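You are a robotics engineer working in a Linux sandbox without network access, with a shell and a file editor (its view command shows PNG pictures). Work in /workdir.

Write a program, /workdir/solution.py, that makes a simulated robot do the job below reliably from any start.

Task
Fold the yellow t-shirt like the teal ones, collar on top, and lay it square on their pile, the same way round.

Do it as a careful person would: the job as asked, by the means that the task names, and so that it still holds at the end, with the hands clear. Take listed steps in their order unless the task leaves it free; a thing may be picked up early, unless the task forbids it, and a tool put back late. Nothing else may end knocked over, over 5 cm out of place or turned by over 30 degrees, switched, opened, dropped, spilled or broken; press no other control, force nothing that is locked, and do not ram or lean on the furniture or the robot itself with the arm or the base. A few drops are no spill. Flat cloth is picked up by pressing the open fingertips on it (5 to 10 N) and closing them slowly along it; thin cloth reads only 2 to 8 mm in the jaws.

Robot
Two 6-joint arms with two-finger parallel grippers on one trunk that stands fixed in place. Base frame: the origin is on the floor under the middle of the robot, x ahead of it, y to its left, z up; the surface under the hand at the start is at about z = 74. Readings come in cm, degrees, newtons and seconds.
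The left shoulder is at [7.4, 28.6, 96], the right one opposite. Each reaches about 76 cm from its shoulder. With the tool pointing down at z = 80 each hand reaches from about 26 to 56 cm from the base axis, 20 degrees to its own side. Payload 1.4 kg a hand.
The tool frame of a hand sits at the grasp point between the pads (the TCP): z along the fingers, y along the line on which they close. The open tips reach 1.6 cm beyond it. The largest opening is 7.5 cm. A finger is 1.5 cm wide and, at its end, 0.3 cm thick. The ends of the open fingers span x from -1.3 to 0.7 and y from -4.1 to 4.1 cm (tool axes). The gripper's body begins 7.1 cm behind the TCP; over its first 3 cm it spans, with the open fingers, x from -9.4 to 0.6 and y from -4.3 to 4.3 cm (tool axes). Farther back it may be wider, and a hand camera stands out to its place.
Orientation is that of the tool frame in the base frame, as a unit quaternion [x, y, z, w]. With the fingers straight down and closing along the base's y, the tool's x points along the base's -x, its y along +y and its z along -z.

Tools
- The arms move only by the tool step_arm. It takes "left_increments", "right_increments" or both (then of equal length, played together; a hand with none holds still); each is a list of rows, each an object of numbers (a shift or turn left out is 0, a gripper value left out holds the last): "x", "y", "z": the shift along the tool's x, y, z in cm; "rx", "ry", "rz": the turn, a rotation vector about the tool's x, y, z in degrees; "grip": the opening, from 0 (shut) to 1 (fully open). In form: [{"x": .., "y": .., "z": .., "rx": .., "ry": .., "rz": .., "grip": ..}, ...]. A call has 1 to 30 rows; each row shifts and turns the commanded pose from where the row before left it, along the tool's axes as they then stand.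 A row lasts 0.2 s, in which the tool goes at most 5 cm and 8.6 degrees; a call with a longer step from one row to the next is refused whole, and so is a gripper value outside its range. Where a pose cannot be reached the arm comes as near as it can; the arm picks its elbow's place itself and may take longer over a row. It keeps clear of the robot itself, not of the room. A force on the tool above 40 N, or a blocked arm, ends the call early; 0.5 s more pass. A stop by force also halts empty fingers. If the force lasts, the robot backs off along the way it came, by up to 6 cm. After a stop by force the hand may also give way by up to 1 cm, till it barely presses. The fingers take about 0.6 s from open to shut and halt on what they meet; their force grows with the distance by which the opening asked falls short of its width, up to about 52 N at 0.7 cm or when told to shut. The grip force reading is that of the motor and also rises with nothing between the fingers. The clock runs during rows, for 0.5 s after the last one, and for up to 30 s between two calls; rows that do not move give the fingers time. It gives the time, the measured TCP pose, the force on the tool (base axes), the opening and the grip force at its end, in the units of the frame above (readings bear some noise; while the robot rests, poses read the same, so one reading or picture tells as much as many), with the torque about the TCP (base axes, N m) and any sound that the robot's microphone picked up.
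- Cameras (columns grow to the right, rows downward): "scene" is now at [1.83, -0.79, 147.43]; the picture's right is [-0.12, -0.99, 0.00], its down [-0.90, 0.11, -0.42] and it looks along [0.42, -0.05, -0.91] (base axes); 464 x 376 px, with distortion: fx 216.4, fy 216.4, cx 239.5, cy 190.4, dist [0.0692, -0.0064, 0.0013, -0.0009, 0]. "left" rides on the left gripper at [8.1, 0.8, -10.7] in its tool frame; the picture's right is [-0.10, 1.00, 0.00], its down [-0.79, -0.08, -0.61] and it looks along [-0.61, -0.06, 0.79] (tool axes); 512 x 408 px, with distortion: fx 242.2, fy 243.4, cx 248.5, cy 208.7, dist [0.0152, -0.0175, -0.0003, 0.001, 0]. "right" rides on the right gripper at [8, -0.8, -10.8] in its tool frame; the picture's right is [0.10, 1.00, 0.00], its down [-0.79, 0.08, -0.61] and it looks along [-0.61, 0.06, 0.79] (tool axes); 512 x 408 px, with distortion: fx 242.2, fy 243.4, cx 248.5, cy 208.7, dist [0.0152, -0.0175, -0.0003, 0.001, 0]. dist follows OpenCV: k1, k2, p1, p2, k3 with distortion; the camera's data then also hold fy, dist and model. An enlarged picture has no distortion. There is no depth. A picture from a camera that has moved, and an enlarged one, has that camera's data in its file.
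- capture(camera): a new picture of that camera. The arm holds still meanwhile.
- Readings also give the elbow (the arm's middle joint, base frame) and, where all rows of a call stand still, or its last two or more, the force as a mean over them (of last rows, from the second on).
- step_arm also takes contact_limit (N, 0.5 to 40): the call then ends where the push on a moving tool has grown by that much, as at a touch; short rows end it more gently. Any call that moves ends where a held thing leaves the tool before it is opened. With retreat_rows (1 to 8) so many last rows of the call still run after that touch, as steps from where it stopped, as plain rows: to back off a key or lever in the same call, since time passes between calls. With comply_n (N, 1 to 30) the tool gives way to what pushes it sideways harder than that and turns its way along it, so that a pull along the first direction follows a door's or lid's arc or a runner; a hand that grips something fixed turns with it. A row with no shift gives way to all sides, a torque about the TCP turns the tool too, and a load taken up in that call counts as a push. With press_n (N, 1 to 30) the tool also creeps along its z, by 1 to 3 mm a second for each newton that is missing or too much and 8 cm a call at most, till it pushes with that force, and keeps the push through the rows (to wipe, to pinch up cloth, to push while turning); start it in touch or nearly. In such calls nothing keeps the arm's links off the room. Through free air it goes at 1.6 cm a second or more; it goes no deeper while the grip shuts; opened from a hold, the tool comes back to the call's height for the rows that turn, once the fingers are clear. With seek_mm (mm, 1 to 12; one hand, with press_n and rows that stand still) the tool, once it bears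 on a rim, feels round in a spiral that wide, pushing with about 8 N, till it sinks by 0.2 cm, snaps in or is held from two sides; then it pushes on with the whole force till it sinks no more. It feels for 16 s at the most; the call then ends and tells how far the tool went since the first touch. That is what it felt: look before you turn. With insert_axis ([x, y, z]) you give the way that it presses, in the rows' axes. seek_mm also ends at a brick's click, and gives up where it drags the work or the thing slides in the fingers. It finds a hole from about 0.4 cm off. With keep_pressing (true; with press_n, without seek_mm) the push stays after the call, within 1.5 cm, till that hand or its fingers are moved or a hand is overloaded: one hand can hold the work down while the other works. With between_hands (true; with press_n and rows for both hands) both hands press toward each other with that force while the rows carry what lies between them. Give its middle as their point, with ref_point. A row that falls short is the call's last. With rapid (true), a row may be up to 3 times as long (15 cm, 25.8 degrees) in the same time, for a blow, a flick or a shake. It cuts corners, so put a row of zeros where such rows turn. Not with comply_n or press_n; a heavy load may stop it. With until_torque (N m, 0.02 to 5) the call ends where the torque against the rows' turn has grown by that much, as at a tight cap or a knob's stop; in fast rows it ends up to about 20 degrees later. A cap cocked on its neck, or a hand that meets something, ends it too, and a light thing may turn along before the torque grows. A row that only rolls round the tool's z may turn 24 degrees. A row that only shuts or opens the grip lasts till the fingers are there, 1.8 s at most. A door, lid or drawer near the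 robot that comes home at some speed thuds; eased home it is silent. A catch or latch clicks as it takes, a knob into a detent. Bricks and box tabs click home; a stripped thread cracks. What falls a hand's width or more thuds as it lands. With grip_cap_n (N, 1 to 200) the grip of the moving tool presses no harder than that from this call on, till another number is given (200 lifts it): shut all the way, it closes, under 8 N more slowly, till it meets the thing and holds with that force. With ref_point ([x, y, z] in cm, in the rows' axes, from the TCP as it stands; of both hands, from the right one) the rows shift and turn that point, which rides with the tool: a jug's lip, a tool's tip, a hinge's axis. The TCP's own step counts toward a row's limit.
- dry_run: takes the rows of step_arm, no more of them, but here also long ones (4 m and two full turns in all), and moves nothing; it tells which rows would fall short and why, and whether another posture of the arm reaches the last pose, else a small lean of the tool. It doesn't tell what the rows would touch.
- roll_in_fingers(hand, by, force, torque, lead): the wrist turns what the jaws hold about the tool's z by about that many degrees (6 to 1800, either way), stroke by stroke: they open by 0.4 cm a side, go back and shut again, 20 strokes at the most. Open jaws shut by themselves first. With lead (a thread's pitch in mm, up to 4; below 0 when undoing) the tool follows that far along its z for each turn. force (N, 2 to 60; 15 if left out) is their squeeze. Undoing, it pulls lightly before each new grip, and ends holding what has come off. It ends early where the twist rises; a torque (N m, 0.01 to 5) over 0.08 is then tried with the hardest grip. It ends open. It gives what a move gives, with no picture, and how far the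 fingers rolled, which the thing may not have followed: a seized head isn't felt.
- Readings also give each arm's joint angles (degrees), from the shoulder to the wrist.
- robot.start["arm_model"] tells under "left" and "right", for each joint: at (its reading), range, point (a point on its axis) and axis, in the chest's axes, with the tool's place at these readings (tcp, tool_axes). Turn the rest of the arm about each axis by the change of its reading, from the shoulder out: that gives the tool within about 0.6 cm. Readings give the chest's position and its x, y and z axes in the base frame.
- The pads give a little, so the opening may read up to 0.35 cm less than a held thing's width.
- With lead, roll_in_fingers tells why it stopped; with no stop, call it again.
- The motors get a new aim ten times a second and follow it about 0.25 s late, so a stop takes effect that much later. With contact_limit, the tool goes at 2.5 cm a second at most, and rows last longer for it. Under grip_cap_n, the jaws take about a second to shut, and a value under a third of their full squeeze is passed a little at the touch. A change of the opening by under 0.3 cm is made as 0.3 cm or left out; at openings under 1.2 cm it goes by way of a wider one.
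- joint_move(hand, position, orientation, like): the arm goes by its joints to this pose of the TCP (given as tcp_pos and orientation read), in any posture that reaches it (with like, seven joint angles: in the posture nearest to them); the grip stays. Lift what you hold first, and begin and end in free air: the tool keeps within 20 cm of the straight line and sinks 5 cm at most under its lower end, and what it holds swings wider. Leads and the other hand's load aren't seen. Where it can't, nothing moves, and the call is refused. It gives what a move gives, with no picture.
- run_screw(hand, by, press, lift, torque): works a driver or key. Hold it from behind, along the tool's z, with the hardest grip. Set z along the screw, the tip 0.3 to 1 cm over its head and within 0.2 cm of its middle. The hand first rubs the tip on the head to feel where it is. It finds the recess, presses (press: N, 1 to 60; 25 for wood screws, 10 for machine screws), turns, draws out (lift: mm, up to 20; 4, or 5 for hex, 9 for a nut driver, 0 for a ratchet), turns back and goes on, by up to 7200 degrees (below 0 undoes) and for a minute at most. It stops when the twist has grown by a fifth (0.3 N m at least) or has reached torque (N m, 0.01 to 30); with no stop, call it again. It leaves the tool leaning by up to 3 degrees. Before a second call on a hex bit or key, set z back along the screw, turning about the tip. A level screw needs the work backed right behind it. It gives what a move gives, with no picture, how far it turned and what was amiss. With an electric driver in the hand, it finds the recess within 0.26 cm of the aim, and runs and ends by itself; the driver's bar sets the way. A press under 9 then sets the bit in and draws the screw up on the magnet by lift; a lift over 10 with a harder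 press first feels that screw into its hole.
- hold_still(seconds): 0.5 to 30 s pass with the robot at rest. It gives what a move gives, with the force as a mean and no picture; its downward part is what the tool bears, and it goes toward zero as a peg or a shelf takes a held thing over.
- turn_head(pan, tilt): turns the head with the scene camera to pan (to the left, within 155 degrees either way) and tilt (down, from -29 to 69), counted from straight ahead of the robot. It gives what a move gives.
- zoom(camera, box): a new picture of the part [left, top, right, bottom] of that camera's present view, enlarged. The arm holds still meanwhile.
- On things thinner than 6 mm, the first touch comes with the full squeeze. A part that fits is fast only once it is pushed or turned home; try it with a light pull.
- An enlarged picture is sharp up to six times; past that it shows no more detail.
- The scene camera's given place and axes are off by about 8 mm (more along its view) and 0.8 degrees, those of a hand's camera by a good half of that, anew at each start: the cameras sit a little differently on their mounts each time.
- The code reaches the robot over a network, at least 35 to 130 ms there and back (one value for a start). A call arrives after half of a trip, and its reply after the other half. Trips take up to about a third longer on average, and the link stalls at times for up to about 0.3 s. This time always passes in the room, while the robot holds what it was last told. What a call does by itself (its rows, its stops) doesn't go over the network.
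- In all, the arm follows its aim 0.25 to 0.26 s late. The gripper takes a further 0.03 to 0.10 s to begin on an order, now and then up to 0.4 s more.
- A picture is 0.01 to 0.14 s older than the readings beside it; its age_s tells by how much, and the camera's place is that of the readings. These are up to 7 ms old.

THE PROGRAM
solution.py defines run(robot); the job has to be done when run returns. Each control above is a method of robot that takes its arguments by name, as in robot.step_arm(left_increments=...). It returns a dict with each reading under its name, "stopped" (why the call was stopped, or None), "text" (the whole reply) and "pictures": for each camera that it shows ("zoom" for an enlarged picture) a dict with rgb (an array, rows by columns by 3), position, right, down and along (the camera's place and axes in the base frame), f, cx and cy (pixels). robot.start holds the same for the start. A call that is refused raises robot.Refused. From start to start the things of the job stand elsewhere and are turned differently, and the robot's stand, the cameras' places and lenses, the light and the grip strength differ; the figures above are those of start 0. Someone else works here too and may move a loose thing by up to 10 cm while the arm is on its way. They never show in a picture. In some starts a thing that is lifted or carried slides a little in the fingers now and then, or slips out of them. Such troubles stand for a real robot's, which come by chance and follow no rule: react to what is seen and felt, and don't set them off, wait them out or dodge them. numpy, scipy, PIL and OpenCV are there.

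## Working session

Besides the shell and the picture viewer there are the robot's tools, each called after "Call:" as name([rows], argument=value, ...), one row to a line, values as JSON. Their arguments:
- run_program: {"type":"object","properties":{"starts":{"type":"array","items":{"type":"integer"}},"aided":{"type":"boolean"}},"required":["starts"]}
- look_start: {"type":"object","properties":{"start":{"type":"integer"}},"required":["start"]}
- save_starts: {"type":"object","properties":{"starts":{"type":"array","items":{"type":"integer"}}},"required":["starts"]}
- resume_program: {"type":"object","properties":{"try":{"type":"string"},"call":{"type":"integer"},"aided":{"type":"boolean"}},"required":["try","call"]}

Start 0 reads:
clock: 0.0
left_tcp_pos: [26.8, 5.19, 95.26]
left_orientation: [0.002, 1.0, -0.003, -0.001]
left_wrist_force: [-0.5, 0.4, -0.4]
left_wrist_torque: [0.01, -0.01, 0.0]
left_finger_gap: 7.5
left_finger_force: 0.1
left_joint angles: [44.4, 17.9, 0.0, 90.0, 71.9, 89.7, 44.2]
left_elbow: [13.19, 22.89, 121.11]
right_tcp_pos: [28.55, -17.35, 99.99]
right_orientation: [0.0, 1.0, 0.003, 0.001]
right_wrist_force: [0.7, -0.7, 0.1]
right_wrist_torque: [-0.04, 0.0, -0.02]
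right_finger_gap: 7.5
right_finger_force: 0.1
right_joint angles: [25.1, 5.6, 0.0, 94.2, 80.1, 89.8, 25.1]
right_elbow: [10.09, -28.1, 122.31]
chest position: [-0.01, 0.01, 96.01]
chest axes: [[1.0, -0.0004, 0.0], [0.0004, 1.0, 0.0], [0.0, 0.0, 1.0]]
head pan, tilt: [-7.0, 65.2]
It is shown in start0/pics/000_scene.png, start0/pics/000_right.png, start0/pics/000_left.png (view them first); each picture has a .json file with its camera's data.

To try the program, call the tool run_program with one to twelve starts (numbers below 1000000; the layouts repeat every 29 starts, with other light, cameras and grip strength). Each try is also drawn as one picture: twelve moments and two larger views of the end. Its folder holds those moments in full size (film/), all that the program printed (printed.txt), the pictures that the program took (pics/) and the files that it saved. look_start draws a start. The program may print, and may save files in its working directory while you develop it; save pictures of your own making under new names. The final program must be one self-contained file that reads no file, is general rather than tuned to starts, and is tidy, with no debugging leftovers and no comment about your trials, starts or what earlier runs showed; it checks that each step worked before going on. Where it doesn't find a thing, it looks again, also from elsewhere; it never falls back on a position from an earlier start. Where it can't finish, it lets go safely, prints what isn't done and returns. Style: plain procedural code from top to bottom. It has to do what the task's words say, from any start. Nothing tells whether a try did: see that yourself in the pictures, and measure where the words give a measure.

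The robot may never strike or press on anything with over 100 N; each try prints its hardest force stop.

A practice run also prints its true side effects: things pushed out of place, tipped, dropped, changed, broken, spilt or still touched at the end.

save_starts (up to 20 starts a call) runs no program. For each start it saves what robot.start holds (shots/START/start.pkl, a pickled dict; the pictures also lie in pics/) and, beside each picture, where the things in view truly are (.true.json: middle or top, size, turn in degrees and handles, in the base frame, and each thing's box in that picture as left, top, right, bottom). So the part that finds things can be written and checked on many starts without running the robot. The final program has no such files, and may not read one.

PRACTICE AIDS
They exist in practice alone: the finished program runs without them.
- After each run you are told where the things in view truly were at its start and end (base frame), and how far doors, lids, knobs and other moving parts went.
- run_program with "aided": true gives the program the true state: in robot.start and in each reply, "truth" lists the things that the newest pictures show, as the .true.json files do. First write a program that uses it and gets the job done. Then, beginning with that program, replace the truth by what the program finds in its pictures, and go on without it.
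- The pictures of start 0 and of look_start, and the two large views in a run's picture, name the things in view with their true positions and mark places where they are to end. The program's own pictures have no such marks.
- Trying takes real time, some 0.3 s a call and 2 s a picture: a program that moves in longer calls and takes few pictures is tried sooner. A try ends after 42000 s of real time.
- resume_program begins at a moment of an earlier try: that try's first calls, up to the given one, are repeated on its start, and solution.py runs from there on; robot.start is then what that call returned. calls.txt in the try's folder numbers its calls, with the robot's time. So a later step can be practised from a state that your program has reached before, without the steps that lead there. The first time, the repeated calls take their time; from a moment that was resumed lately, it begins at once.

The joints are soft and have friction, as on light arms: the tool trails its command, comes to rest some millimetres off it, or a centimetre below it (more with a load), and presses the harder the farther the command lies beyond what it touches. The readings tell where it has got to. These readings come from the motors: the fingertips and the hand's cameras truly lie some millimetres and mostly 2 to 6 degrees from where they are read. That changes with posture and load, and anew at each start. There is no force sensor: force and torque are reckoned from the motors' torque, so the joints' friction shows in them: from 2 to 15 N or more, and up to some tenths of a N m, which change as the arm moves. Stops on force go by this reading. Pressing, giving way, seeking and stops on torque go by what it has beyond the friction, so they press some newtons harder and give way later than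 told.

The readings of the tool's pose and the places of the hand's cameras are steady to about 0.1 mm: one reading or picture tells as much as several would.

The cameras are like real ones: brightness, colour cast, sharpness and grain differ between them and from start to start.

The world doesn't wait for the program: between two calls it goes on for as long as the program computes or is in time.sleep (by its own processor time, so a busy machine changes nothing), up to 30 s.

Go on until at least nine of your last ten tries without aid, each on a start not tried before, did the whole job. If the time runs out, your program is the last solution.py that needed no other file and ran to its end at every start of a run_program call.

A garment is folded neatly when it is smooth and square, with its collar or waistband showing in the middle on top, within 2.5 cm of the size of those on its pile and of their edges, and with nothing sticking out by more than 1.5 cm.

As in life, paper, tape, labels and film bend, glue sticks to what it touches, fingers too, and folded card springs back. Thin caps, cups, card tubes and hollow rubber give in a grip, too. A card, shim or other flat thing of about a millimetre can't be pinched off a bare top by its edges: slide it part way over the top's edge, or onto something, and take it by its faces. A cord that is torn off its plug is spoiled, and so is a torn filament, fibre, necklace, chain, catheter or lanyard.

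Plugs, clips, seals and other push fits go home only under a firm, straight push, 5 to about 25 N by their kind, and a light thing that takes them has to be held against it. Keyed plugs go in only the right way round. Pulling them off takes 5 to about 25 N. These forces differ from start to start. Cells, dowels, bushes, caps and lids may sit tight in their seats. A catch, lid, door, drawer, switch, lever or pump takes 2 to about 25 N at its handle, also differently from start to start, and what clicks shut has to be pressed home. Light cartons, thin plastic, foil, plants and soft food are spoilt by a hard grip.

```bash
cd /workdir && ls -laR . | head -50 && cat start0/pics/*.json && nproc && free -g && python3 -V
```

```text
.:
total 16
drwxr-xr-x  4 agent agent 4096 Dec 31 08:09 .
drwxr-xr-x 22 root  root  4096 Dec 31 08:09 ..
drwxr-xr-x  2 agent agent 4096 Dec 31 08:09 pics
drwxr-xr-x  3 agent agent 4096 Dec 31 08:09 start0

./pics:
total 8
drwxr-xr-x 2 agent agent 4096 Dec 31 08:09 .
drwxr-xr-x 4 agent agent 4096 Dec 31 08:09 ..

./start0:
total 12
drwxr-xr-x 3 agent agent 4096 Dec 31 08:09 .
drwxr-xr-x 4 agent agent 4096 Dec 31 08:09 ..
drwxr-xr-x 2 agent agent 4096 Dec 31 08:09 pics

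./start0/pics:
total 784
drwxr-xr-x 2 agent agent   4096 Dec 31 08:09 .
drwxr-xr-x 3 agent agent   4096 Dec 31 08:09 ..
-rw-r--r-- 1 agent agent    274 Jan  1  1970 000_left.json
-rw-r--r-- 1 agent agent 272897 Jan  1  1970 000_left.png
-rw-r--r-- 1 agent agent    273 Jan  1  1970 000_right.json
-rw-r--r-- 1 agent agent 241389 Jan  1  1970 000_right.png
-rw-r--r-- 1 agent agent    274 Jan  1  1970 000_scene.json
-rw-r--r-- 1 agent agent 264647 Jan  1  1970 000_scene.png
{"position": [18.78, 6.04, 105.89], "right": [0.1017, 0.9948, -0.0055], "down": [0.7865, -0.077, 0.6127], "along": [0.6091, -0.0667, -0.7903], "f": 242.2, "cx": 248.5, "cy": 208.7, "fy": 243.4, "dist": [0.0152, -0.0175, -0.0003, 0.001, 0], "model": "radial", "age_s": 0.047}{"position": [20.53, -18.19, 110.8], "right": [-0.0969, 0.9953, 0.0049], "down": [0.7857, 0.0734, 0.6143], "along": [0.611, 0.0633, -0.7891], "f": 242.2, "cx": 248.5, "cy": 208.7, "fy": 243.4, "dist": [0.0152, -0.0175, -0.0003, 0.001, 0], "model": "radial", "age_s": 0.034}{"position": [1.83, -0.79, 147.43], "right": [-0.1225, -0.9925, 0.0], "down": [-0.901, 0.1112, -0.4194], "along": [0.4163, -0.0514, -0.9078], "f": 216.4, "cx": 239.5, "cy": 190.4, "fy": 216.4, "dist": [0.0692, -0.0064, 0.0013, -0.0009, 0], "model": "radial", "age_s": 0.039}2
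               total        used        free      shared  buff/cache   available
Mem:               3           0           3           0           0           3
Swap:              0           0           0
Python 3.13.15
```

View /workdir/start0/pics/000_scene.png

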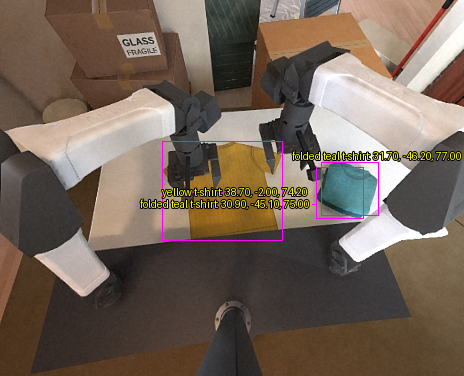

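View /workdir/start0/pics/000_right.png

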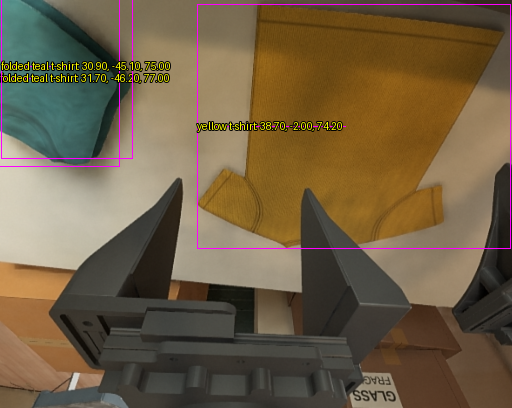

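View /workdir/start0/pics/000_left.png

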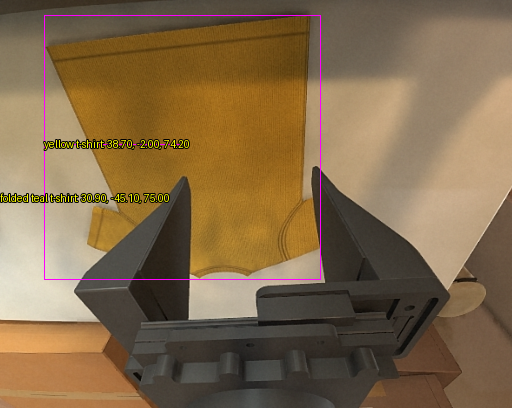

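Call:
save_starts(starts=[0,1,2,3,4,5,6,7,8,9,10,11,12,13,14,15,16,17,18,19])

```text
shots/0: start.pkl, pics/000_scene.true.json, pics/000_right.true.json, pics/000_left.true.json
shots/1: start.pkl, pics/000_scene.true.json, pics/000_right.true.json, pics/000_left.true.json
shots/2: start.pkl, pics/000_scene.true.json, pics/000_right.true.json, pics/000_left.true.json
shots/3: start.pkl, pics/000_scene.true.json, pics/000_right.true.json, pics/000_left.true.json
shots/4: start.pkl, pics/000_scene.true.json, pics/000_right.true.json, pics/000_left.true.json
shots/5: start.pkl, pics/000_scene.true.json, pics/000_right.true.json, pics/000_left.true.json
shots/6: start.pkl, pics/000_scene.true.json, pics/000_right.true.json, pics/000_left.true.json
shots/7: start.pkl, pics/000_scene.true.json, pics/000_right.true.json, pics/000_left.true.json
shots/8: start.pkl, pics/000_scene.true.json, pics/000_right.true.json, pics/000_left.true.json
shots/9: start.pkl, pics/000_scene.true.json, pics/000_right.true.json, pics/000_left.true.json
shots/10: start.pkl, pics/000_scene.true.json, pics/000_right.true.json, pics/000_left.true.json
shots/11: start.pkl, pics/000_scene.true.json, pics/000_right.true.json, pics/000_left.true.json
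shots/12: start.pkl, pics/000_scene.true.json, pics/000_right.true.json, pics/000_left.true.json
shots/13: start.pkl, pics/000_scene.true.json, pics/000_right.true.json, pics/000_left.true.json
shots/14: start.pkl, pics/000_scene.true.json, pics/000_right.true.json, pics/000_left.true.json
shots/15: start.pkl, pics/000_scene.true.json, pics/000_right.true.json, pics/000_left.true.json
shots/16: start.pkl, pics/000_scene.true.json, pics/000_right.true.json, pics/000_left.true.json
shots/17: start.pkl, pics/000_scene.true.json, pics/000_right.true.json, pics/000_left.true.json
shots/18: start.pkl, pics/000_scene.true.json, pics/000_right.true.json, pics/000_left.true.json
shots/19: start.pkl, pics/000_scene.true.json, pics/000_right.true.json, pics/000_left.true.json
```

Call:
look_start(start=1)

```text
clock: 0.0
left_tcp_pos: [25.56, 9.57, 101.75]
left_orientation: [0.002, 1.0, -0.003, -0.001]
left_wrist_force: [-0.7, -0.4, -0.1]
left_wrist_torque: [0.02, 0.02, -0.02]
left_finger_gap: 7.5
left_finger_force: 0.0
left_joint angles: [40.3, 9.8, 0.0, 85.3, 84.7, 89.7, 40.2]
left_elbow: [11.0, 25.8, 121.98]
right_tcp_pos: [25.69, -9.27, 102.06]
right_orientation: [0.0, 1.0, 0.003, 0.001]
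right_wrist_force: [-0.9, 0.0, 0.5]
right_wrist_torque: [0.02, -0.01, 0.0]
right_finger_gap: 7.5
right_finger_force: 0.0
right_joint angles: [40.6, 10.4, 0.0, 83.9, 85.3, 89.8, 40.6]
right_elbow: [11.11, -25.6, 122.0]
chest position: [0.0, 0.0, 95.99]
chest axes: [[1.0, -0.0004, 0.0], [0.0004, 1.0, 0.0], [0.0, 0.0, 1.0]]
head pan, tilt: [-8.4, 59.6]
pictures: runs/002_start1/pics/000_scene.png, runs/002_start1/pics/000_right.png, runs/002_start1/pics/000_left.png
```

Call:
save_starts(starts=[20,21,22,23,24,25,26,27,28])

```text
shots/20: start.pkl, pics/000_scene.true.json, pics/000_right.true.json, pics/000_left.true.json
shots/21: start.pkl, pics/000_scene.true.json, pics/000_right.true.json, pics/000_left.true.json
shots/22: start.pkl, pics/000_scene.true.json, pics/000_right.true.json, pics/000_left.true.json
shots/23: start.pkl, pics/000_scene.true.json, pics/000_right.true.json, pics/000_left.true.json
shots/24: start.pkl, pics/000_scene.true.json, pics/000_right.true.json, pics/000_left.true.json
shots/25: start.pkl, pics/000_scene.true.json, pics/000_right.true.json, pics/000_left.true.json
shots/26: start.pkl, pics/000_scene.true.json, pics/000_right.true.json, pics/000_left.true.json
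shots/27: start.pkl, pics/000_scene.true.json, pics/000_right.true.json, pics/000_left.true.json
shots/28: start.pkl, pics/000_scene.true.json, pics/000_right.true.json, pics/000_left.true.json
```

```bash
cd /workdir && ls -R shots/0 runs && cat shots/0/pics/000_scene.true.json && echo && python3 -c "
import pickle
d=pickle.load(open('shots/0/start.pkl','rb'))
for k,v in d.items():
    if k=='pictures':
        for c,p in v.items():
            print(c,{a:(b.shape if hasattr(b,'shape') and a=='rgb' else b) for a,b in p.items()})
    else: print(k,':',v)
"; pip list 2>/dev/null
```

```text
runs:
002_start1

runs/002_start1:
pics

runs/002_start1/pics:
000_left.json
000_left.png
000_right.json
000_right.png
000_scene.json
000_scene.png

shots/0:
pics
start.pkl

shots/0/pics:
000_left.json
000_left.png
000_left.true.json
000_right.json
000_right.png
000_right.true.json
000_scene.json
000_scene.png
000_scene.true.json
{"time_s": 0.0, "things": [{"name": "yellow t-shirt", "centre": [38.7, -2.0, 74.2], "corners": [[19.0, -18.1, 74.2], [50.0, -24.4, 74.3], [47.5, 21.5, 74.3], [17.4, 11.9, 74.2]], "top_z": 74.8, "own_corners": [[19.0, -18.1, 74.2], [17.4, 11.9, 74.2], [47.5, 21.5, 74.3], [50.0, -24.4, 74.3]], "lies_open": 1.0, "neck": [56.7, -1.0, 74.2], "box": [162, 141, 282, 240]}, {"name": "folded teal t-shirt", "centre": [31.7, -46.2, 77.0], "size": [18.0, 19.9, 2.0], "yaw": -122.0, "tilt": 0, "foot_top_z": [76.0, 78.1], "box": [321, 162, 378, 215]}, {"name": "folded teal t-shirt", "centre": [30.9, -45.1, 75.0], "size": [18.0, 19.9, 2.0], "yaw": -125.0, "tilt": 0, "foot_top_z": [73.7, 76.2], "box": [316, 167, 363, 218]}]}
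stopped : None
text : clock: 0.0
left_tcp_pos: [26.8, 5.19, 95.26]
left_orientation: [0.002, 1.0, -0.003, -0.001]
left_wrist_force: [-0.5, 0.4, -0.4]
left_wrist_torque: [0.01, -0.01, 0.0]
left_finger_gap: 7.5
left_finger_force: 0.1
left_joint angles: [44.4, 17.9, 0.0, 90.0, 71.9, 89.7, 44.2]
left_elbow: [13.19, 22.89, 121.11]
right_tcp_pos: [28.55, -17.35, 99.99]
right_orientation: [0.0, 1.0, 0.003, 0.001]
right_wrist_force: [0.7, -0.7, 0.1]
right_wrist_torque: [-0.04, 0.0, -0.02]
right_finger_gap: 7.5
right_finger_force: 0.1
right_joint angles: [25.1, 5.6, 0.0, 94.2, 80.1, 89.8, 25.1]
right_elbow: [10.09, -28.1, 122.31]
chest position: [-0.01, 0.01, 96.01]
chest axes: [[1.0, -0.0004, 0.0], [0.0004, 1.0, 0.0], [0.0, 0.0, 1.0]]
head pan, tilt: [-7.0, 65.2]
clock : 0.0
left_tcp_pos : [26.8, 5.19, 95.26]
left_orientation : [0.002, 1.0, -0.003, -0.001]
left_wrist_force : [-0.5, 0.4, -0.4]
left_wrist_torque : [0.01, -0.01, 0.0]
left_finger_gap : 7.5
left_finger_force : 0.1
left_joint angles : [44.4, 17.9, 0.0, 90.0, 71.9, 89.7, 44.2]
left_elbow : [13.19, 22.89, 121.11]
right_tcp_pos : [28.55, -17.35, 99.99]
right_orientation : [0.0, 1.0, 0.003, 0.001]
right_wrist_force : [0.7, -0.7, 0.1]
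right_wrist_torque : [-0.04, 0.0, -0.02]
right_finger_gap : 7.5
right_finger_force : 0.1
right_joint angles : [25.1, 5.6, 0.0, 94.2, 80.1, 89.8, 25.1]
right_elbow : [10.09, -28.1, 122.31]
chest position : [-0.01, 0.01, 96.01]
chest axes : [[1.0, -0.0004, 0.0], [0.0004, 1.0, 0.0], [0.0, 0.0, 1.0]]
head pan, tilt : [-7.0, 65.2]
scene {'position': array([  1.83,  -0.79, 147.43]), 'right': array([-0.1225, -0.9925,  0.    ]), 'down': array([-0.901 ,  0.1112, -0.4194]), 'along': array([ 0.4163, -0.0514, -0.9078]), 'f': 216.4, 'cx': 239.5, 'cy': 190.4, 'fy': 216.4, 'dist': array([ 0.0692, -0.0064,  0.0013, -0.0009,  0.    ]), 'model': 'radial', 'age_s': 0.039, 'rgb': (376, 464, 3)}
right {'position': array([ 20.53, -18.19, 110.8 ]), 'right': array([-0.0969,  0.9953,  0.0049]), 'down': array([0.7857, 0.0734, 0.6143]), 'along': array([ 0.611 ,  0.0633, -0.7891]), 'f': 242.2, 'cx': 248.5, 'cy': 208.7, 'fy': 243.4, 'dist': array([ 0.0152, -0.0175, -0.0003,  0.001 ,  0.    ]), 'model': 'radial', 'age_s': 0.034, 'rgb': (408, 512, 3)}
left {'position': array([ 18.78,   6.04, 105.89]), 'right': array([ 0.1017,  0.9948, -0.0055]), 'down': array([ 0.7865, -0.077 ,  0.6127]), 'along': array([ 0.6091, -0.0667, -0.7903]), 'f': 242.2, 'cx': 248.5, 'cy': 208.7, 'fy': 243.4, 'dist': array([ 0.0152, -0.0175, -0.0003,  0.001 ,  0.    ]), 'model': 'radial', 'age_s': 0.047, 'rgb': (408, 512, 3)}
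arm_model : {'left': {'at': [44.45, 17.92, 0.0, 90.01, 71.87, 89.72, 44.25], 'range': [[-148.0, 173.0], [-88.0, 118.0], [0.0, 0.0], [2.0, 175.0], [-88.0, 88.0], [2.0, 178.0], [-118.0, 118.0]], 'point': [[6.0, 30.0, -4.09], [7.43, 28.6, 0.0], [7.43, 28.6, 0.0], [13.22, 22.91, 25.12], [31.18, 5.29, 23.29], [34.02, 2.51, 15.9], [31.2, 5.26, 12.36]], 'axis': [[0.0, 0.0, -1.0], [0.7003, 0.7139, 0.0], [0.0, 0.0, 0.0], [0.7003, 0.7139, 0.0], [0.7003, 0.7139, 0.0], [0.7139, -0.7003, 0.0035], [0.001, 0.006, 1.0]], 'slides': [False, False, False, False, False, False, False], 'tcp': [26.79, 5.19, -0.74], 'tool_axes': [[-1.0, 0.0035, 0.001], [0.0035, 1.0, -0.006], [-0.001, -0.006, -1.0]]}, 'right': {'at': [25.07, 5.55, 0.0, 94.19, 80.1, 89.78, 25.06], 'range': [[-148.0, 173.0], [-88.0, 118.0], [0.0, 0.0], [2.0, 175.0], [-88.0, 88.0], [2.0, 178.0], [-118.0, 118.0]], 'point': [[6.0, -30.0, -4.09], [7.81, -29.15, 0.0], [7.81, -29.15, 0.0], [10.12, -28.07, 26.28], [32.92, -17.41, 28.05], [36.51, -15.73, 20.66], [32.94, -17.38, 17.12]], 'axis': [[0.0, 0.0, 1.0], [-0.4237, 0.9058, 0.0], [0.0, 0.0, 0.0], [-0.4237, 0.9058, 0.0], [-0.4237, 0.9058, 0.0], [-0.9058, -0.4237, -0.0029], [0.001, 0.0047, -1.0]], 'slides': [False, False, False, False, False, False, False], 'tcp': [28.55, -17.32, 4.01], 'tool_axes': [[-1.0, -0.0002, -0.001], [-0.0002, 1.0, 0.0047], [0.001, 0.0047, -1.0]]}}
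```

```bash
cd /workdir && cat > summ.py <<'E'
import json,pickle,numpy as np
for s in range(29):
    th={}
    for c in ['scene','left','right']:
        for i,t in enumerate(json.load(open(f'shots/{s}/pics/000_{c}.true.json'))['things']):
            th[(t['name'],tuple(t['centre']))]=t
    print('---',s)
    for t in th.values():
        if 'own_corners' in t:
            o=np.array(t['own_corners'])[:,:2]; n=np.array(t['neck'])[:2]
            hm=(o[0]+o[1])/2; u=n-hm
            print(' ',t['name'],t['centre'],'W %.1f L %.1f span %.1f ang %.1f'%(np.linalg.norm(o[0]-o[1]),np.linalg.norm(u),np.linalg.norm(o[2]-o[3]),np.degrees(np.arctan2(u[1],u[0]))),'hem',hm.round(1),'neck',n)
        else: print(' ',t['name'],t['centre'],t.get('size'),t.get('yaw'),t.get('foot_top_z'))
E
python3 summ.py
python3 -c "
from PIL import Image
for k in range(2):
    W=Image.new('RGB',(464*4,376*4))
    for i in range(16):
        s=k*16+i
        if s<29: W.paste(Image.open(f'shots/{s}/pics/000_scene.png'),(464*(i%4),376*(i//4)))
    W.save(f'pics/all{k}.png')
"
```

```text
--- 0
  yellow t-shirt [38.7, -2.0, 74.2] W 30.0 L 38.6 span 46.0 ang 3.1 hem [18.2 -3.1] neck [56.7 -1. ]
  folded teal t-shirt [31.7, -46.2, 77.0] [18.0, 19.9, 2.0] -122.0 [76.0, 78.1]
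  folded teal t-shirt [30.9, -45.1, 75.0] [18.0, 19.9, 2.0] -125.0 [73.7, 76.2]
--- 1
  yellow t-shirt [50.5, 0.8, 74.2] W 30.2 L 38.5 span 46.1 ang -12.4 hem [30.4  5.1] neck [68.1 -3.1]
  folded teal t-shirt [42.3, -39.5, 77.0] [18.0, 19.9, 2.0] -100.0 [76.0, 78.1]
  folded teal t-shirt [41.6, -39.0, 75.0] [18.0, 19.9, 2.0] -102.0 [73.7, 76.2]
--- 2
  yellow t-shirt [41.2, -5.8, 74.2] W 30.1 L 38.5 span 46.1 ang 0.4 hem [20.7 -6. ] neck [59.2 -5.7]
  folded teal t-shirt [36.0, -45.9, 77.0] [18.0, 19.9, 2.0] -106.0 [76.0, 78.1]
  folded teal t-shirt [35.2, -45.4, 75.0] [18.0, 19.9, 2.0] -109.0 [73.7, 76.2]
--- 3
  yellow t-shirt [41.1, 6.2, 74.2] W 30.2 L 38.5 span 46.1 ang -4.3 hem [20.6  7.8] neck [59.   4.9]
  folded teal t-shirt [33.9, -37.9, 77.0] [18.0, 19.9, 2.0] -111.0 [76.0, 78.1]
  folded teal t-shirt [33.1, -37.3, 75.0] [18.0, 19.9, 2.0] -114.0 [73.7, 76.2]
--- 4
  yellow t-shirt [41.0, 9.3, 74.2] W 30.1 L 38.5 span 46.0 ang -5.8 hem [20.6 11.4] neck [58.9  7.5]
  folded teal t-shirt [33.3, -35.0, 77.0] [18.0, 19.9, 2.0] -92.0 [76.0, 78.1]
  folded teal t-shirt [32.7, -34.6, 75.0] [18.0, 19.9, 2.0] -95.0 [73.7, 76.2]
--- 5
  yellow t-shirt [41.9, -0.3, 74.2] W 30.1 L 38.6 span 46.1 ang -14.6 hem [22.   4.8] neck [59.3 -4.9]
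  folded teal t-shirt [31.3, -44.4, 77.0] [18.0, 19.9, 2.0] -92.0 [76.0, 78.1]
  folded teal t-shirt [30.7, -44.0, 75.0] [18.0, 19.9, 2.0] -95.0 [73.7, 76.2]
--- 6
  yellow t-shirt [50.0, -5.0, 74.2] W 30.0 L 38.5 span 46.1 ang -9.9 hem [29.8 -1.5] neck [67.7 -8.1]
  folded teal t-shirt [44.4, -46.3, 77.0] [18.0, 19.9, 2.0] -61.0 [76.0, 78.1]
  folded teal t-shirt [43.5, -46.2, 75.0] [18.0, 19.9, 2.0] -63.0 [73.7, 76.2]
--- 7
  yellow t-shirt [45.2, 4.6, 74.2] W 30.1 L 38.6 span 46.0 ang -13.4 hem [25.2  9.4] neck [62.7  0.4]
  folded teal t-shirt [34.1, -33.6, 77.0] [18.0, 19.9, 2.0] -83.0 [76.0, 78.1]
  folded teal t-shirt [33.5, -32.9, 75.0] [18.0, 19.9, 2.0] -85.0 [73.7, 76.2]
--- 8
  yellow t-shirt [52.4, 12.9, 74.2] W 30.1 L 38.6 span 46.0 ang -6.8 hem [32.  15.4] neck [70.3 10.8]
  folded teal t-shirt [46.3, -34.0, 77.0] [18.0, 19.9, 2.0] -105.0 [76.0, 78.1]
  folded teal t-shirt [45.5, -33.4, 75.0] [18.0, 19.9, 2.0] -108.0 [73.7, 76.2]
--- 9
  yellow t-shirt [38.0, 7.5, 74.2] W 30.0 L 38.6 span 46.0 ang -3.0 hem [17.5  8.5] neck [56.   6.5]
  folded teal t-shirt [36.9, -34.3, 77.0] [18.0, 19.9, 2.0] -96.0 [76.0, 78.1]
  folded teal t-shirt [36.2, -33.7, 75.0] [18.0, 19.9, 2.0] -99.0 [73.7, 76.2]
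--- 10
  yellow t-shirt [42.3, -2.4, 74.2] W 30.2 L 38.6 span 46.1 ang -3.3 hem [21.8 -1.2] neck [60.3 -3.5]
  folded teal t-shirt [26.2, -49.6, 77.0] [18.0, 19.9, 2.0] -89.0 [76.0, 78.1]
  folded teal t-shirt [25.7, -49.1, 75.0] [18.0, 19.9, 2.0] -92.0 [73.7, 76.2]
--- 11
  yellow t-shirt [52.8, 6.9, 74.2] W 30.1 L 38.5 span 46.1 ang 3.2 hem [32.4  5.8] neck [70.8  7.9]
  folded teal t-shirt [48.8, -38.6, 77.0] [18.0, 19.9, 2.0] -93.0 [76.0, 78.1]
--- 12
  yellow t-shirt [42.2, -2.3, 74.2] W 30.2 L 38.6 span 46.1 ang -0.6 hem [21.6 -2.1] neck [60.2 -2.5]
  folded teal t-shirt [32.2, -47.7, 77.0] [18.0, 19.9, 2.0] -86.0 [76.0, 78.1]
  folded teal t-shirt [31.6, -47.3, 75.0] [18.0, 19.9, 2.0] -89.0 [73.7, 76.2]
--- 13
  yellow t-shirt [39.5, -7.4, 74.2] W 30.1 L 38.5 span 46.0 ang -4.3 hem [19.  -5.8] neck [57.4 -8.7]
  folded teal t-shirt [38.1, -48.0, 77.0] [18.0, 19.9, 2.0] -60.0 [76.0, 78.1]
  folded teal t-shirt [37.2, -47.9, 75.0] [18.0, 19.9, 2.0] -63.0 [73.7, 76.2]
--- 14
  yellow t-shirt [40.2, -8.7, 74.2] W 30.1 L 38.5 span 46.0 ang -9.6 hem [20.  -5.3] neck [ 57.9 -11.7]
  folded teal t-shirt [28.5, -54.8, 77.0] [18.0, 19.9, 2.0] -85.0 [76.0, 78.1]
  folded teal t-shirt [27.9, -54.3, 75.0] [18.0, 19.9, 2.0] -88.0 [73.7, 76.2]
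--- 15
  yellow t-shirt [39.2, -10.5, 74.2] W 30.2 L 38.4 span 46.1 ang -3.7 hem [18.8 -9.2] neck [ 57.1 -11.7]
  folded teal t-shirt [38.3, -50.9, 77.0] [18.0, 19.9, 2.0] -98.0 [76.0, 78.1]
  folded teal t-shirt [37.6, -50.4, 75.0] [18.0, 19.9, 2.0] -100.0 [73.7, 76.2]
--- 16
  yellow t-shirt [46.6, 10.6, 74.2] W 30.1 L 38.5 span 46.0 ang -18.3 hem [27.2 17. ] neck [63.8  4.9]
  folded teal t-shirt [44.8, -32.7, 77.0] [18.0, 19.9, 2.0] -126.0 [76.0, 78.1]
  folded teal t-shirt [43.9, -31.6, 75.0] [18.0, 19.9, 2.0] -129.0 [73.7, 76.2]
--- 17
  yellow t-shirt [40.9, 6.9, 74.2] W 30.1 L 38.5 span 46.0 ang -8.4 hem [20.6  9.9] neck [58.7  4.3]
  folded teal t-shirt [31.1, -40.5, 77.0] [18.0, 19.9, 2.0] -96.0 [76.0, 78.1]
  folded teal t-shirt [30.4, -40.0, 75.0] [18.0, 19.9, 2.0] -98.0 [73.7, 76.2]
--- 18
  yellow t-shirt [41.9, 11.3, 74.2] W 30.1 L 38.5 span 46.0 ang -4.3 hem [21.5 12.9] neck [59.8 10. ]
  folded teal t-shirt [41.1, -35.2, 77.0] [18.0, 19.9, 2.0] -88.0 [76.0, 78.1]
  folded teal t-shirt [40.6, -34.8, 75.0] [18.0, 19.9, 2.0] -90.0 [73.7, 76.2]
--- 19
  yellow t-shirt [42.5, -0.5, 74.2] W 30.1 L 38.5 span 46.0 ang -1.9 hem [22.   0.1] neck [60.5 -1.1]
  folded teal t-shirt [39.1, -49.9, 77.0] [18.0, 19.9, 2.0] -77.0 [76.0, 78.1]
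  folded teal t-shirt [38.4, -49.2, 75.0] [18.0, 19.9, 2.0] -80.0 [73.7, 76.2]
--- 20
  yellow t-shirt [39.4, -6.8, 74.2] W 30.2 L 38.5 span 46.0 ang -8.0 hem [19.1 -3.9] neck [57.2 -9.3]
  folded teal t-shirt [37.5, -55.7, 77.0] [18.0, 19.9, 2.0] -120.0 [76.0, 78.1]
  folded teal t-shirt [36.7, -54.7, 75.0] [18.0, 19.9, 2.0] -122.0 [73.7, 76.2]
--- 21
  yellow t-shirt [39.1, -7.9, 74.2] W 30.1 L 38.5 span 46.0 ang 2.6 hem [18.6 -8.8] neck [57.1 -7.1]
  folded teal t-shirt [28.8, -51.5, 77.0] [18.0, 19.9, 2.0] -85.0 [76.0, 78.1]
  folded teal t-shirt [28.2, -51.0, 75.0] [18.0, 19.9, 2.0] -88.0 [73.7, 76.2]
--- 22
  yellow t-shirt [39.4, 7.5, 74.2] W 30.1 L 38.4 span 46.0 ang -9.5 hem [19.2 10.8] neck [57.1  4.5]
  folded teal t-shirt [27.2, -39.6, 77.0] [18.0, 19.9, 2.0] -95.0 [76.0, 78.1]
  folded teal t-shirt [26.5, -39.1, 75.0] [18.0, 19.9, 2.0] -98.0 [73.7, 76.2]
--- 23
  yellow t-shirt [40.9, 0.1, 74.2] W 30.2 L 38.5 span 46.1 ang -10.2 hem [20.7  3.8] neck [58.6 -3.1]
  folded teal t-shirt [27.0, -42.8, 77.0] [18.0, 19.9, 2.0] -93.0 [76.0, 78.1]
  folded teal t-shirt [26.4, -42.3, 75.0] [18.0, 19.9, 2.0] -96.0 [73.7, 76.2]
--- 24
  yellow t-shirt [38.7, 7.2, 74.2] W 30.1 L 38.5 span 46.0 ang 5.8 hem [18.3  5.2] neck [56.6  9.1]
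  folded teal t-shirt [31.6, -41.0, 77.0] [18.0, 19.9, 2.0] -85.0 [76.0, 78.1]
  folded teal t-shirt [31.0, -40.4, 75.0] [18.0, 19.9, 2.0] -87.0 [73.7, 76.2]
--- 25
  yellow t-shirt [51.4, 8.6, 74.2] W 30.1 L 38.5 span 46.0 ang -4.6 hem [31.  10.3] neck [69.3  7.2]
  folded teal t-shirt [44.9, -40.9, 77.0] [18.0, 19.9, 2.0] -73.0 [76.0, 78.1]
  folded teal t-shirt [44.1, -40.2, 75.0] [18.0, 19.9, 2.0] -75.0 [73.7, 76.2]
--- 26
  yellow t-shirt [40.6, 8.9, 74.2] W 30.1 L 38.5 span 46.1 ang 12.5 hem [20.6  4.5] neck [58.1 12.8]
  folded teal t-shirt [26.3, -28.8, 77.0] [18.0, 19.9, 2.0] -87.0 [76.0, 78.1]
  folded teal t-shirt [25.7, -28.3, 75.0] [18.0, 19.9, 2.0] -90.0 [73.7, 76.2]
--- 27
  yellow t-shirt [43.2, 0.5, 74.2] W 30.1 L 38.6 span 46.0 ang 0.7 hem [22.6  0.2] neck [61.2  0.7]
--- 28
  yellow t-shirt [40.1, 0.4, 74.2] W 30.1 L 38.5 span 46.0 ang -8.4 hem [19.8  3.4] neck [57.9 -2.2]
  folded teal t-shirt [30.4, -46.1, 77.0] [18.0, 19.9, 2.0] -116.0 [76.0, 78.1]
  folded teal t-shirt [29.6, -45.5, 75.0] [18.0, 19.9, 2.0] -119.0 [73.7, 76.2]
```

View /workdir/pics/all0.png

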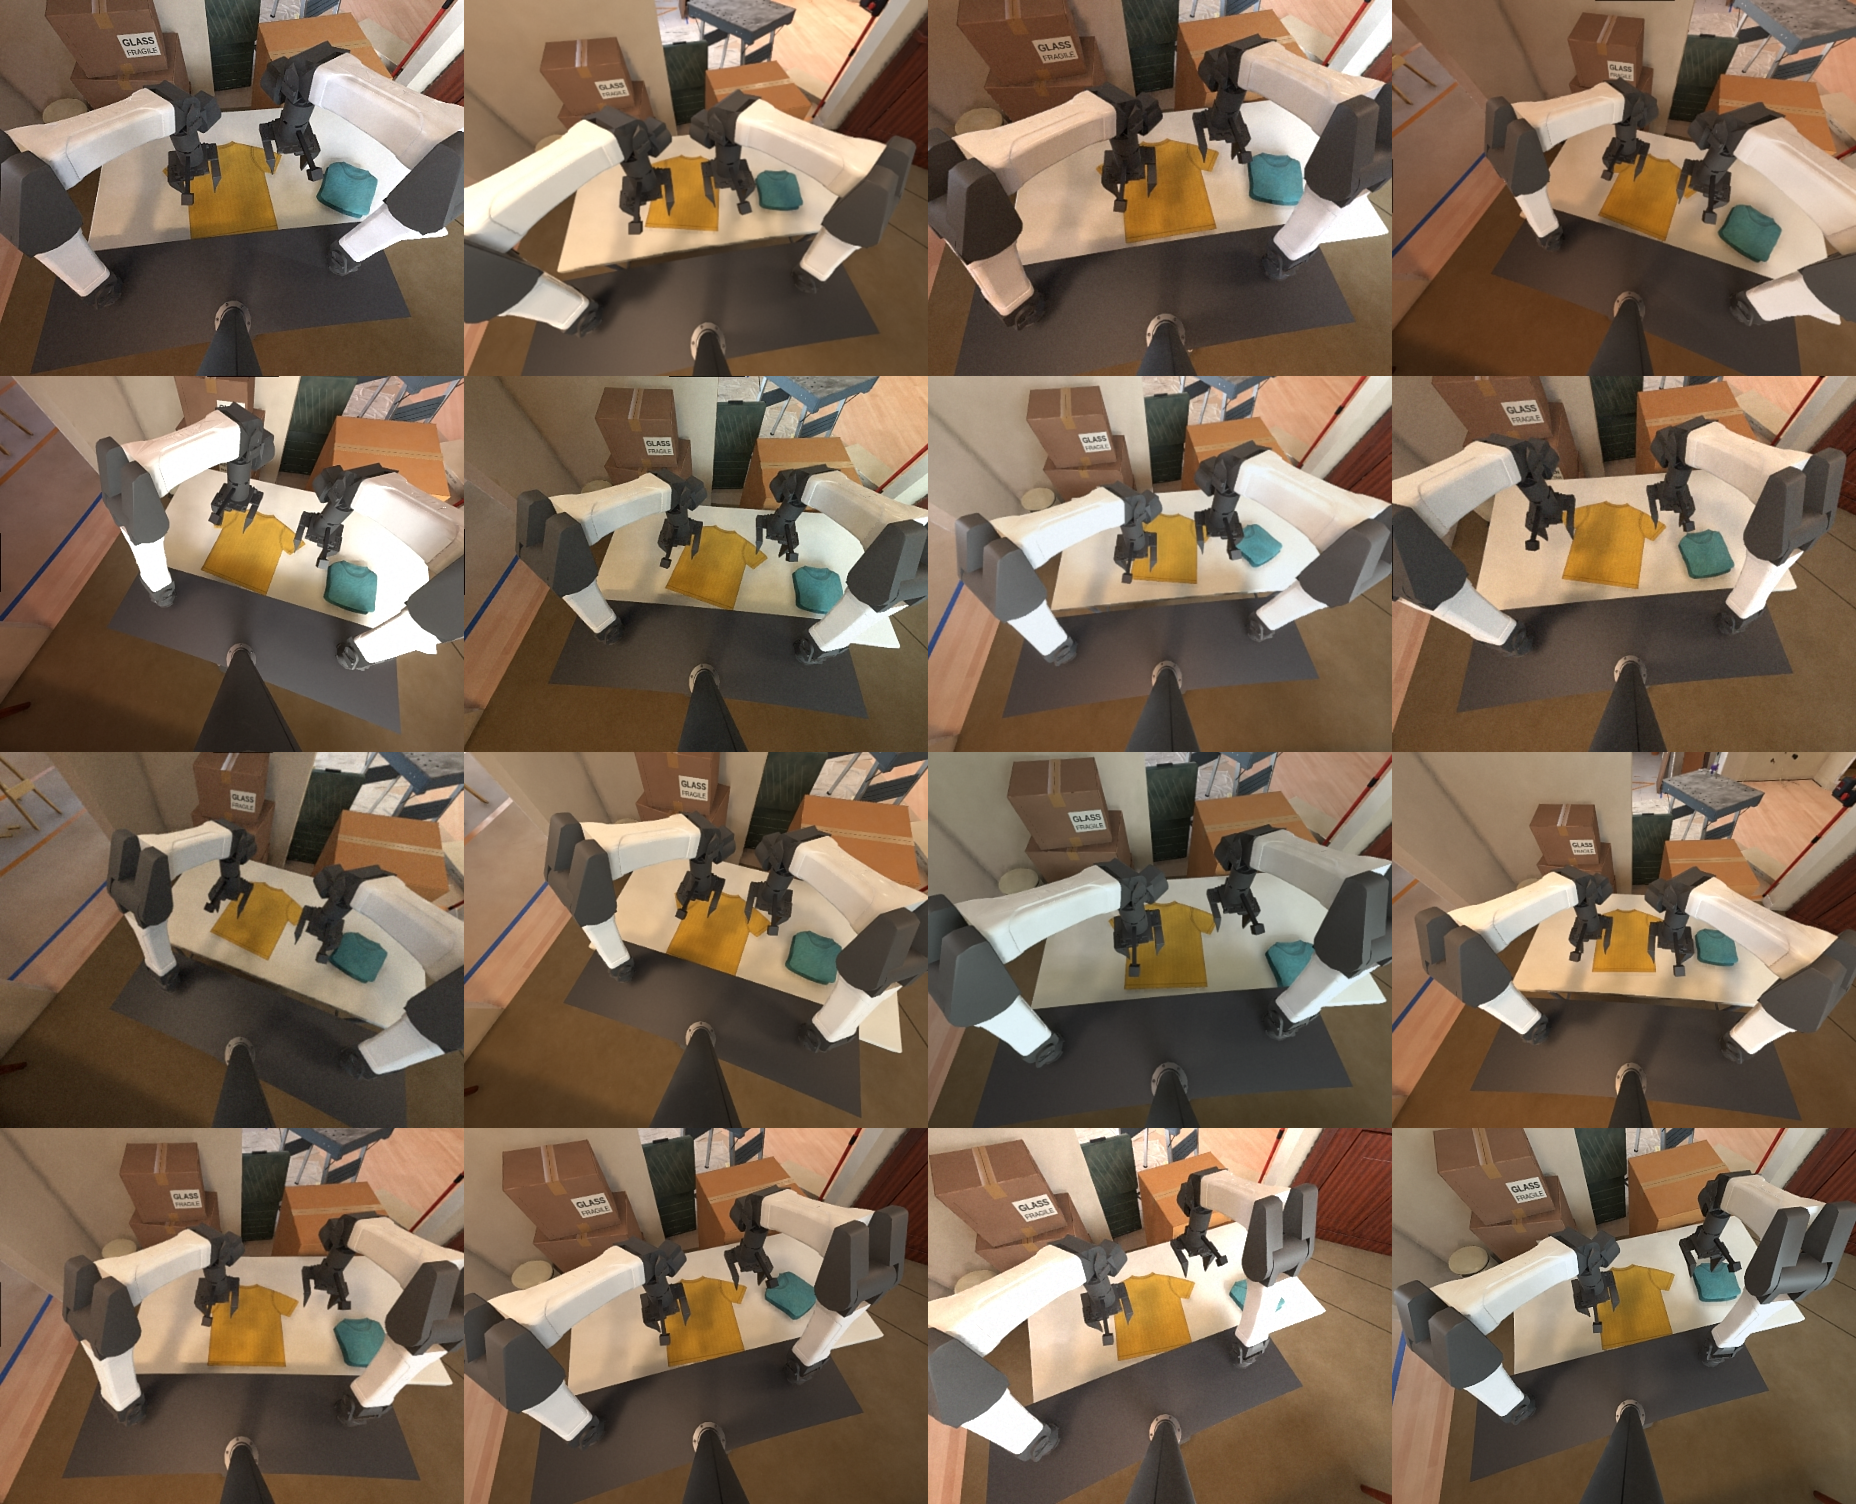

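View /workdir/pics/all1.png

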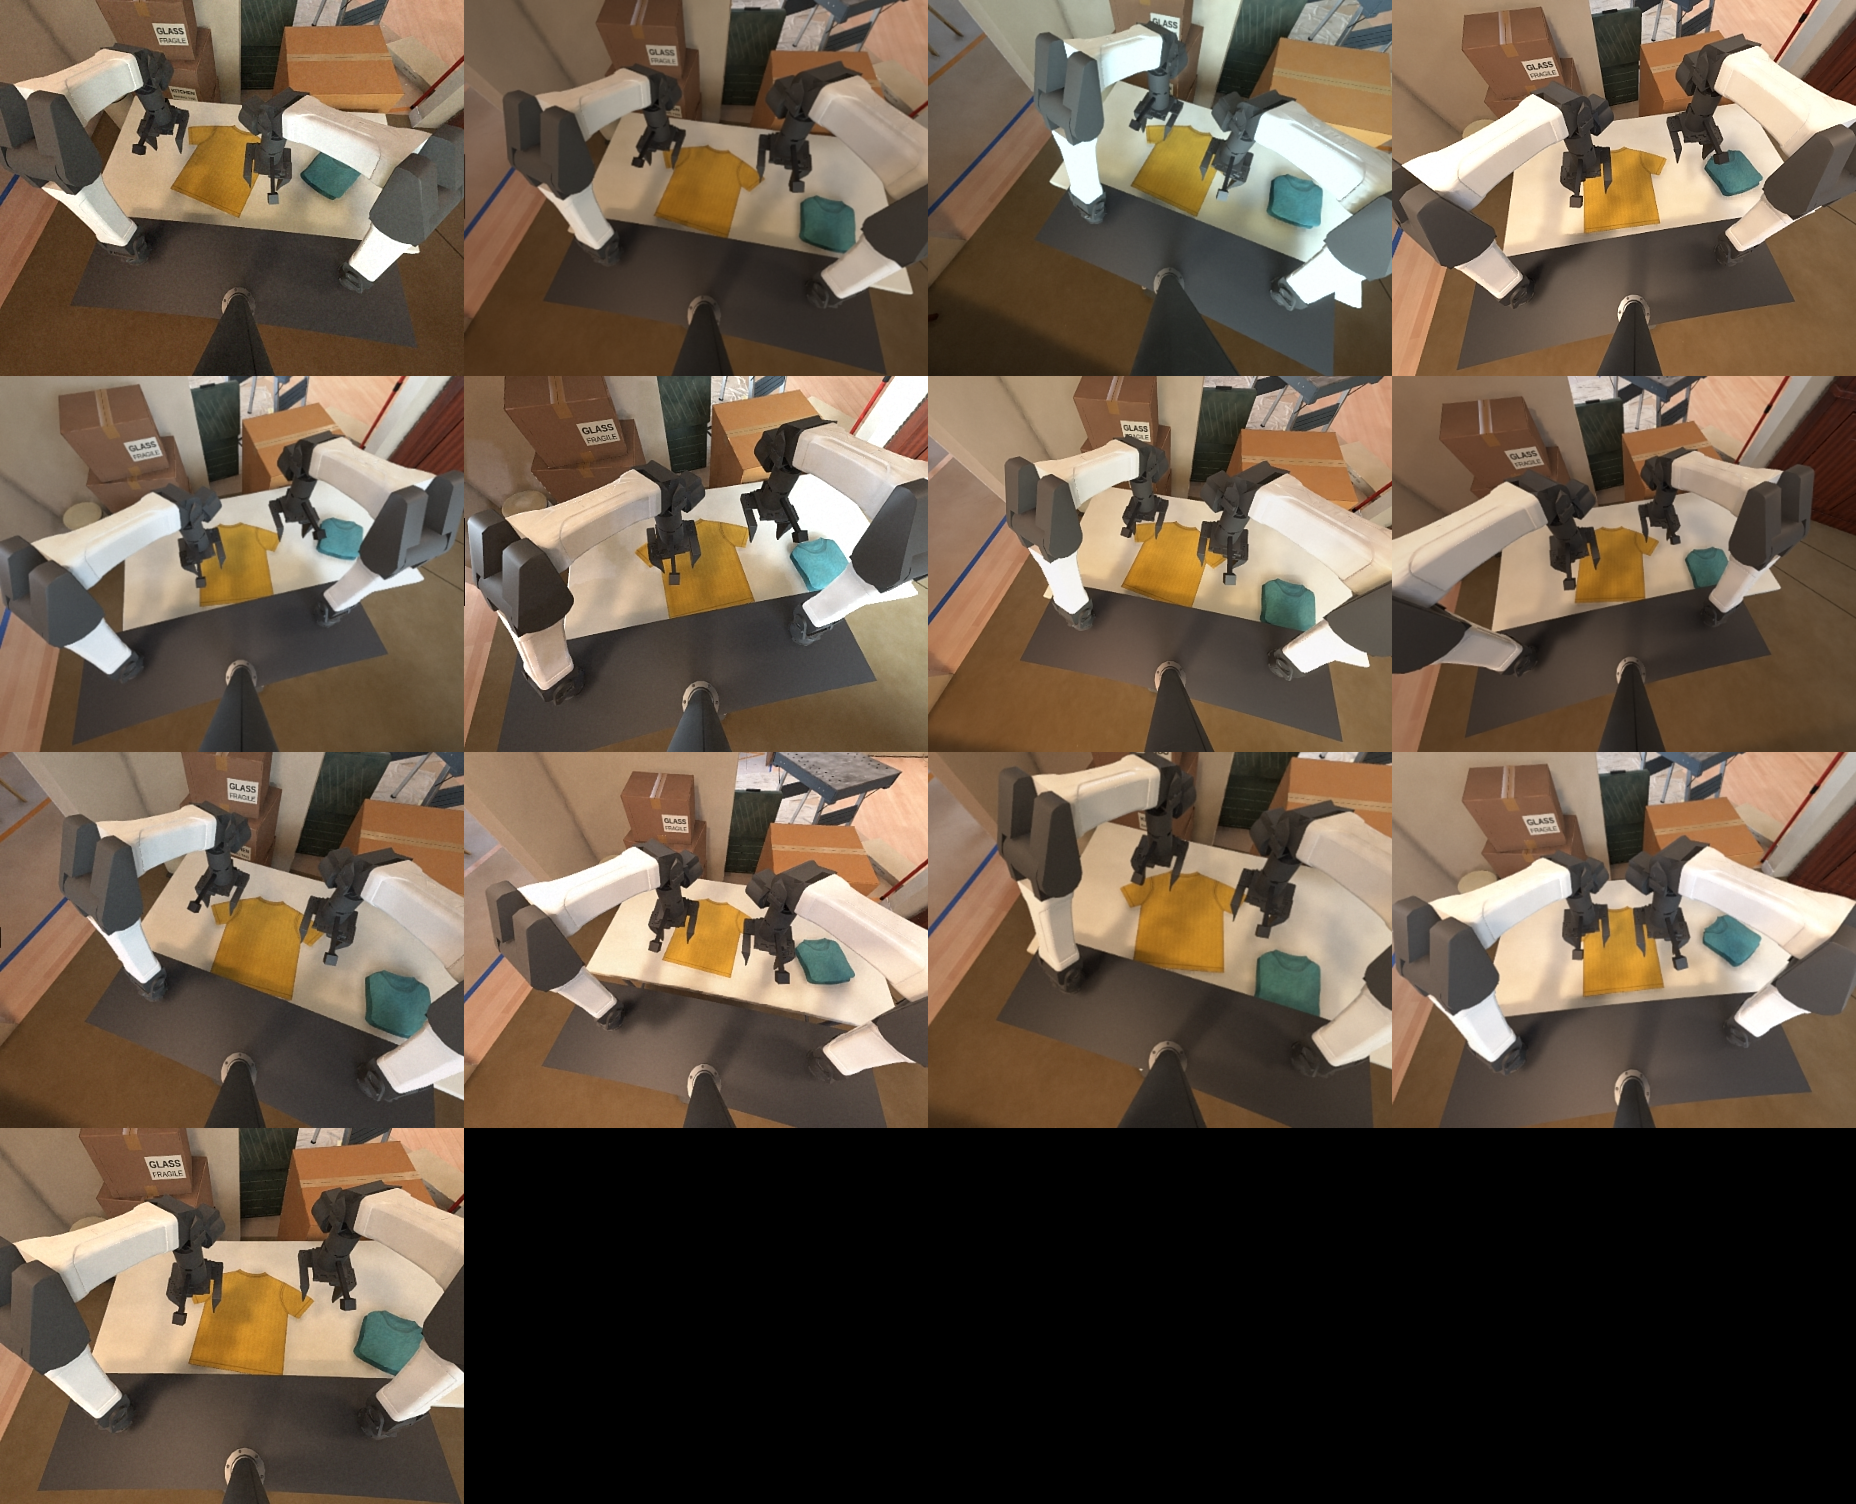

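```bash
cd /workdir && cat > solution.py <<'E'
import numpy as np, time
from scipy.spatial.transform import Rotation as Rot
def run(robot):
    r=robot.start
    print(r.get('truth'))
    rows={}
    for h,g in (('left',[25,40,100]),('right',[22,-44,92])):
        R=Rot.from_quat(r[h+'_orientation']).as_matrix()
        d=R.T@(np.array(g)-r[h+'_tcp_pos'])/12
        rows[h+'_increments']=[dict(x=d[0],y=d[1],z=d[2])]*12
    t=time.time()
    r=robot.step_arm(**rows)
    print(time.time()-t, r['text'], r.keys(), r['pictures'].keys())
    t=time.time()
    r=robot.capture(camera='scene'); print(time.time()-t,r['text'])
    r=robot.capture(camera='right')
    r=robot.zoom(camera='scene',box=[150,120,310,250]); print(r['text'],{k:v for k,v in r['pictures']['zoom'].items() if k!='rgb'},r['pictures']['zoom']['rgb'].shape)
    r=robot.zoom(camera='scene',box=[190,125,270,190])
    rows={}
    for h,g in (('left',[58,3,85]),('right',[38,-46,90])):
        R=Rot.from_quat(r[h+'_orientation']).as_matrix()
        d=R.T@(np.array(g)-r[h+'_tcp_pos'])/15
        rows[h+'_increments']=[dict(x=d[0],y=d[1],z=d[2])]*15
    print(robot.dry_run(**rows))
    r=robot.step_arm(**rows)
    print(r['text'])
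    r=robot.capture(camera='right')
    r=robot.capture(camera='left')
    print(r.get('truth'))
E
```

```text
(no output)
```

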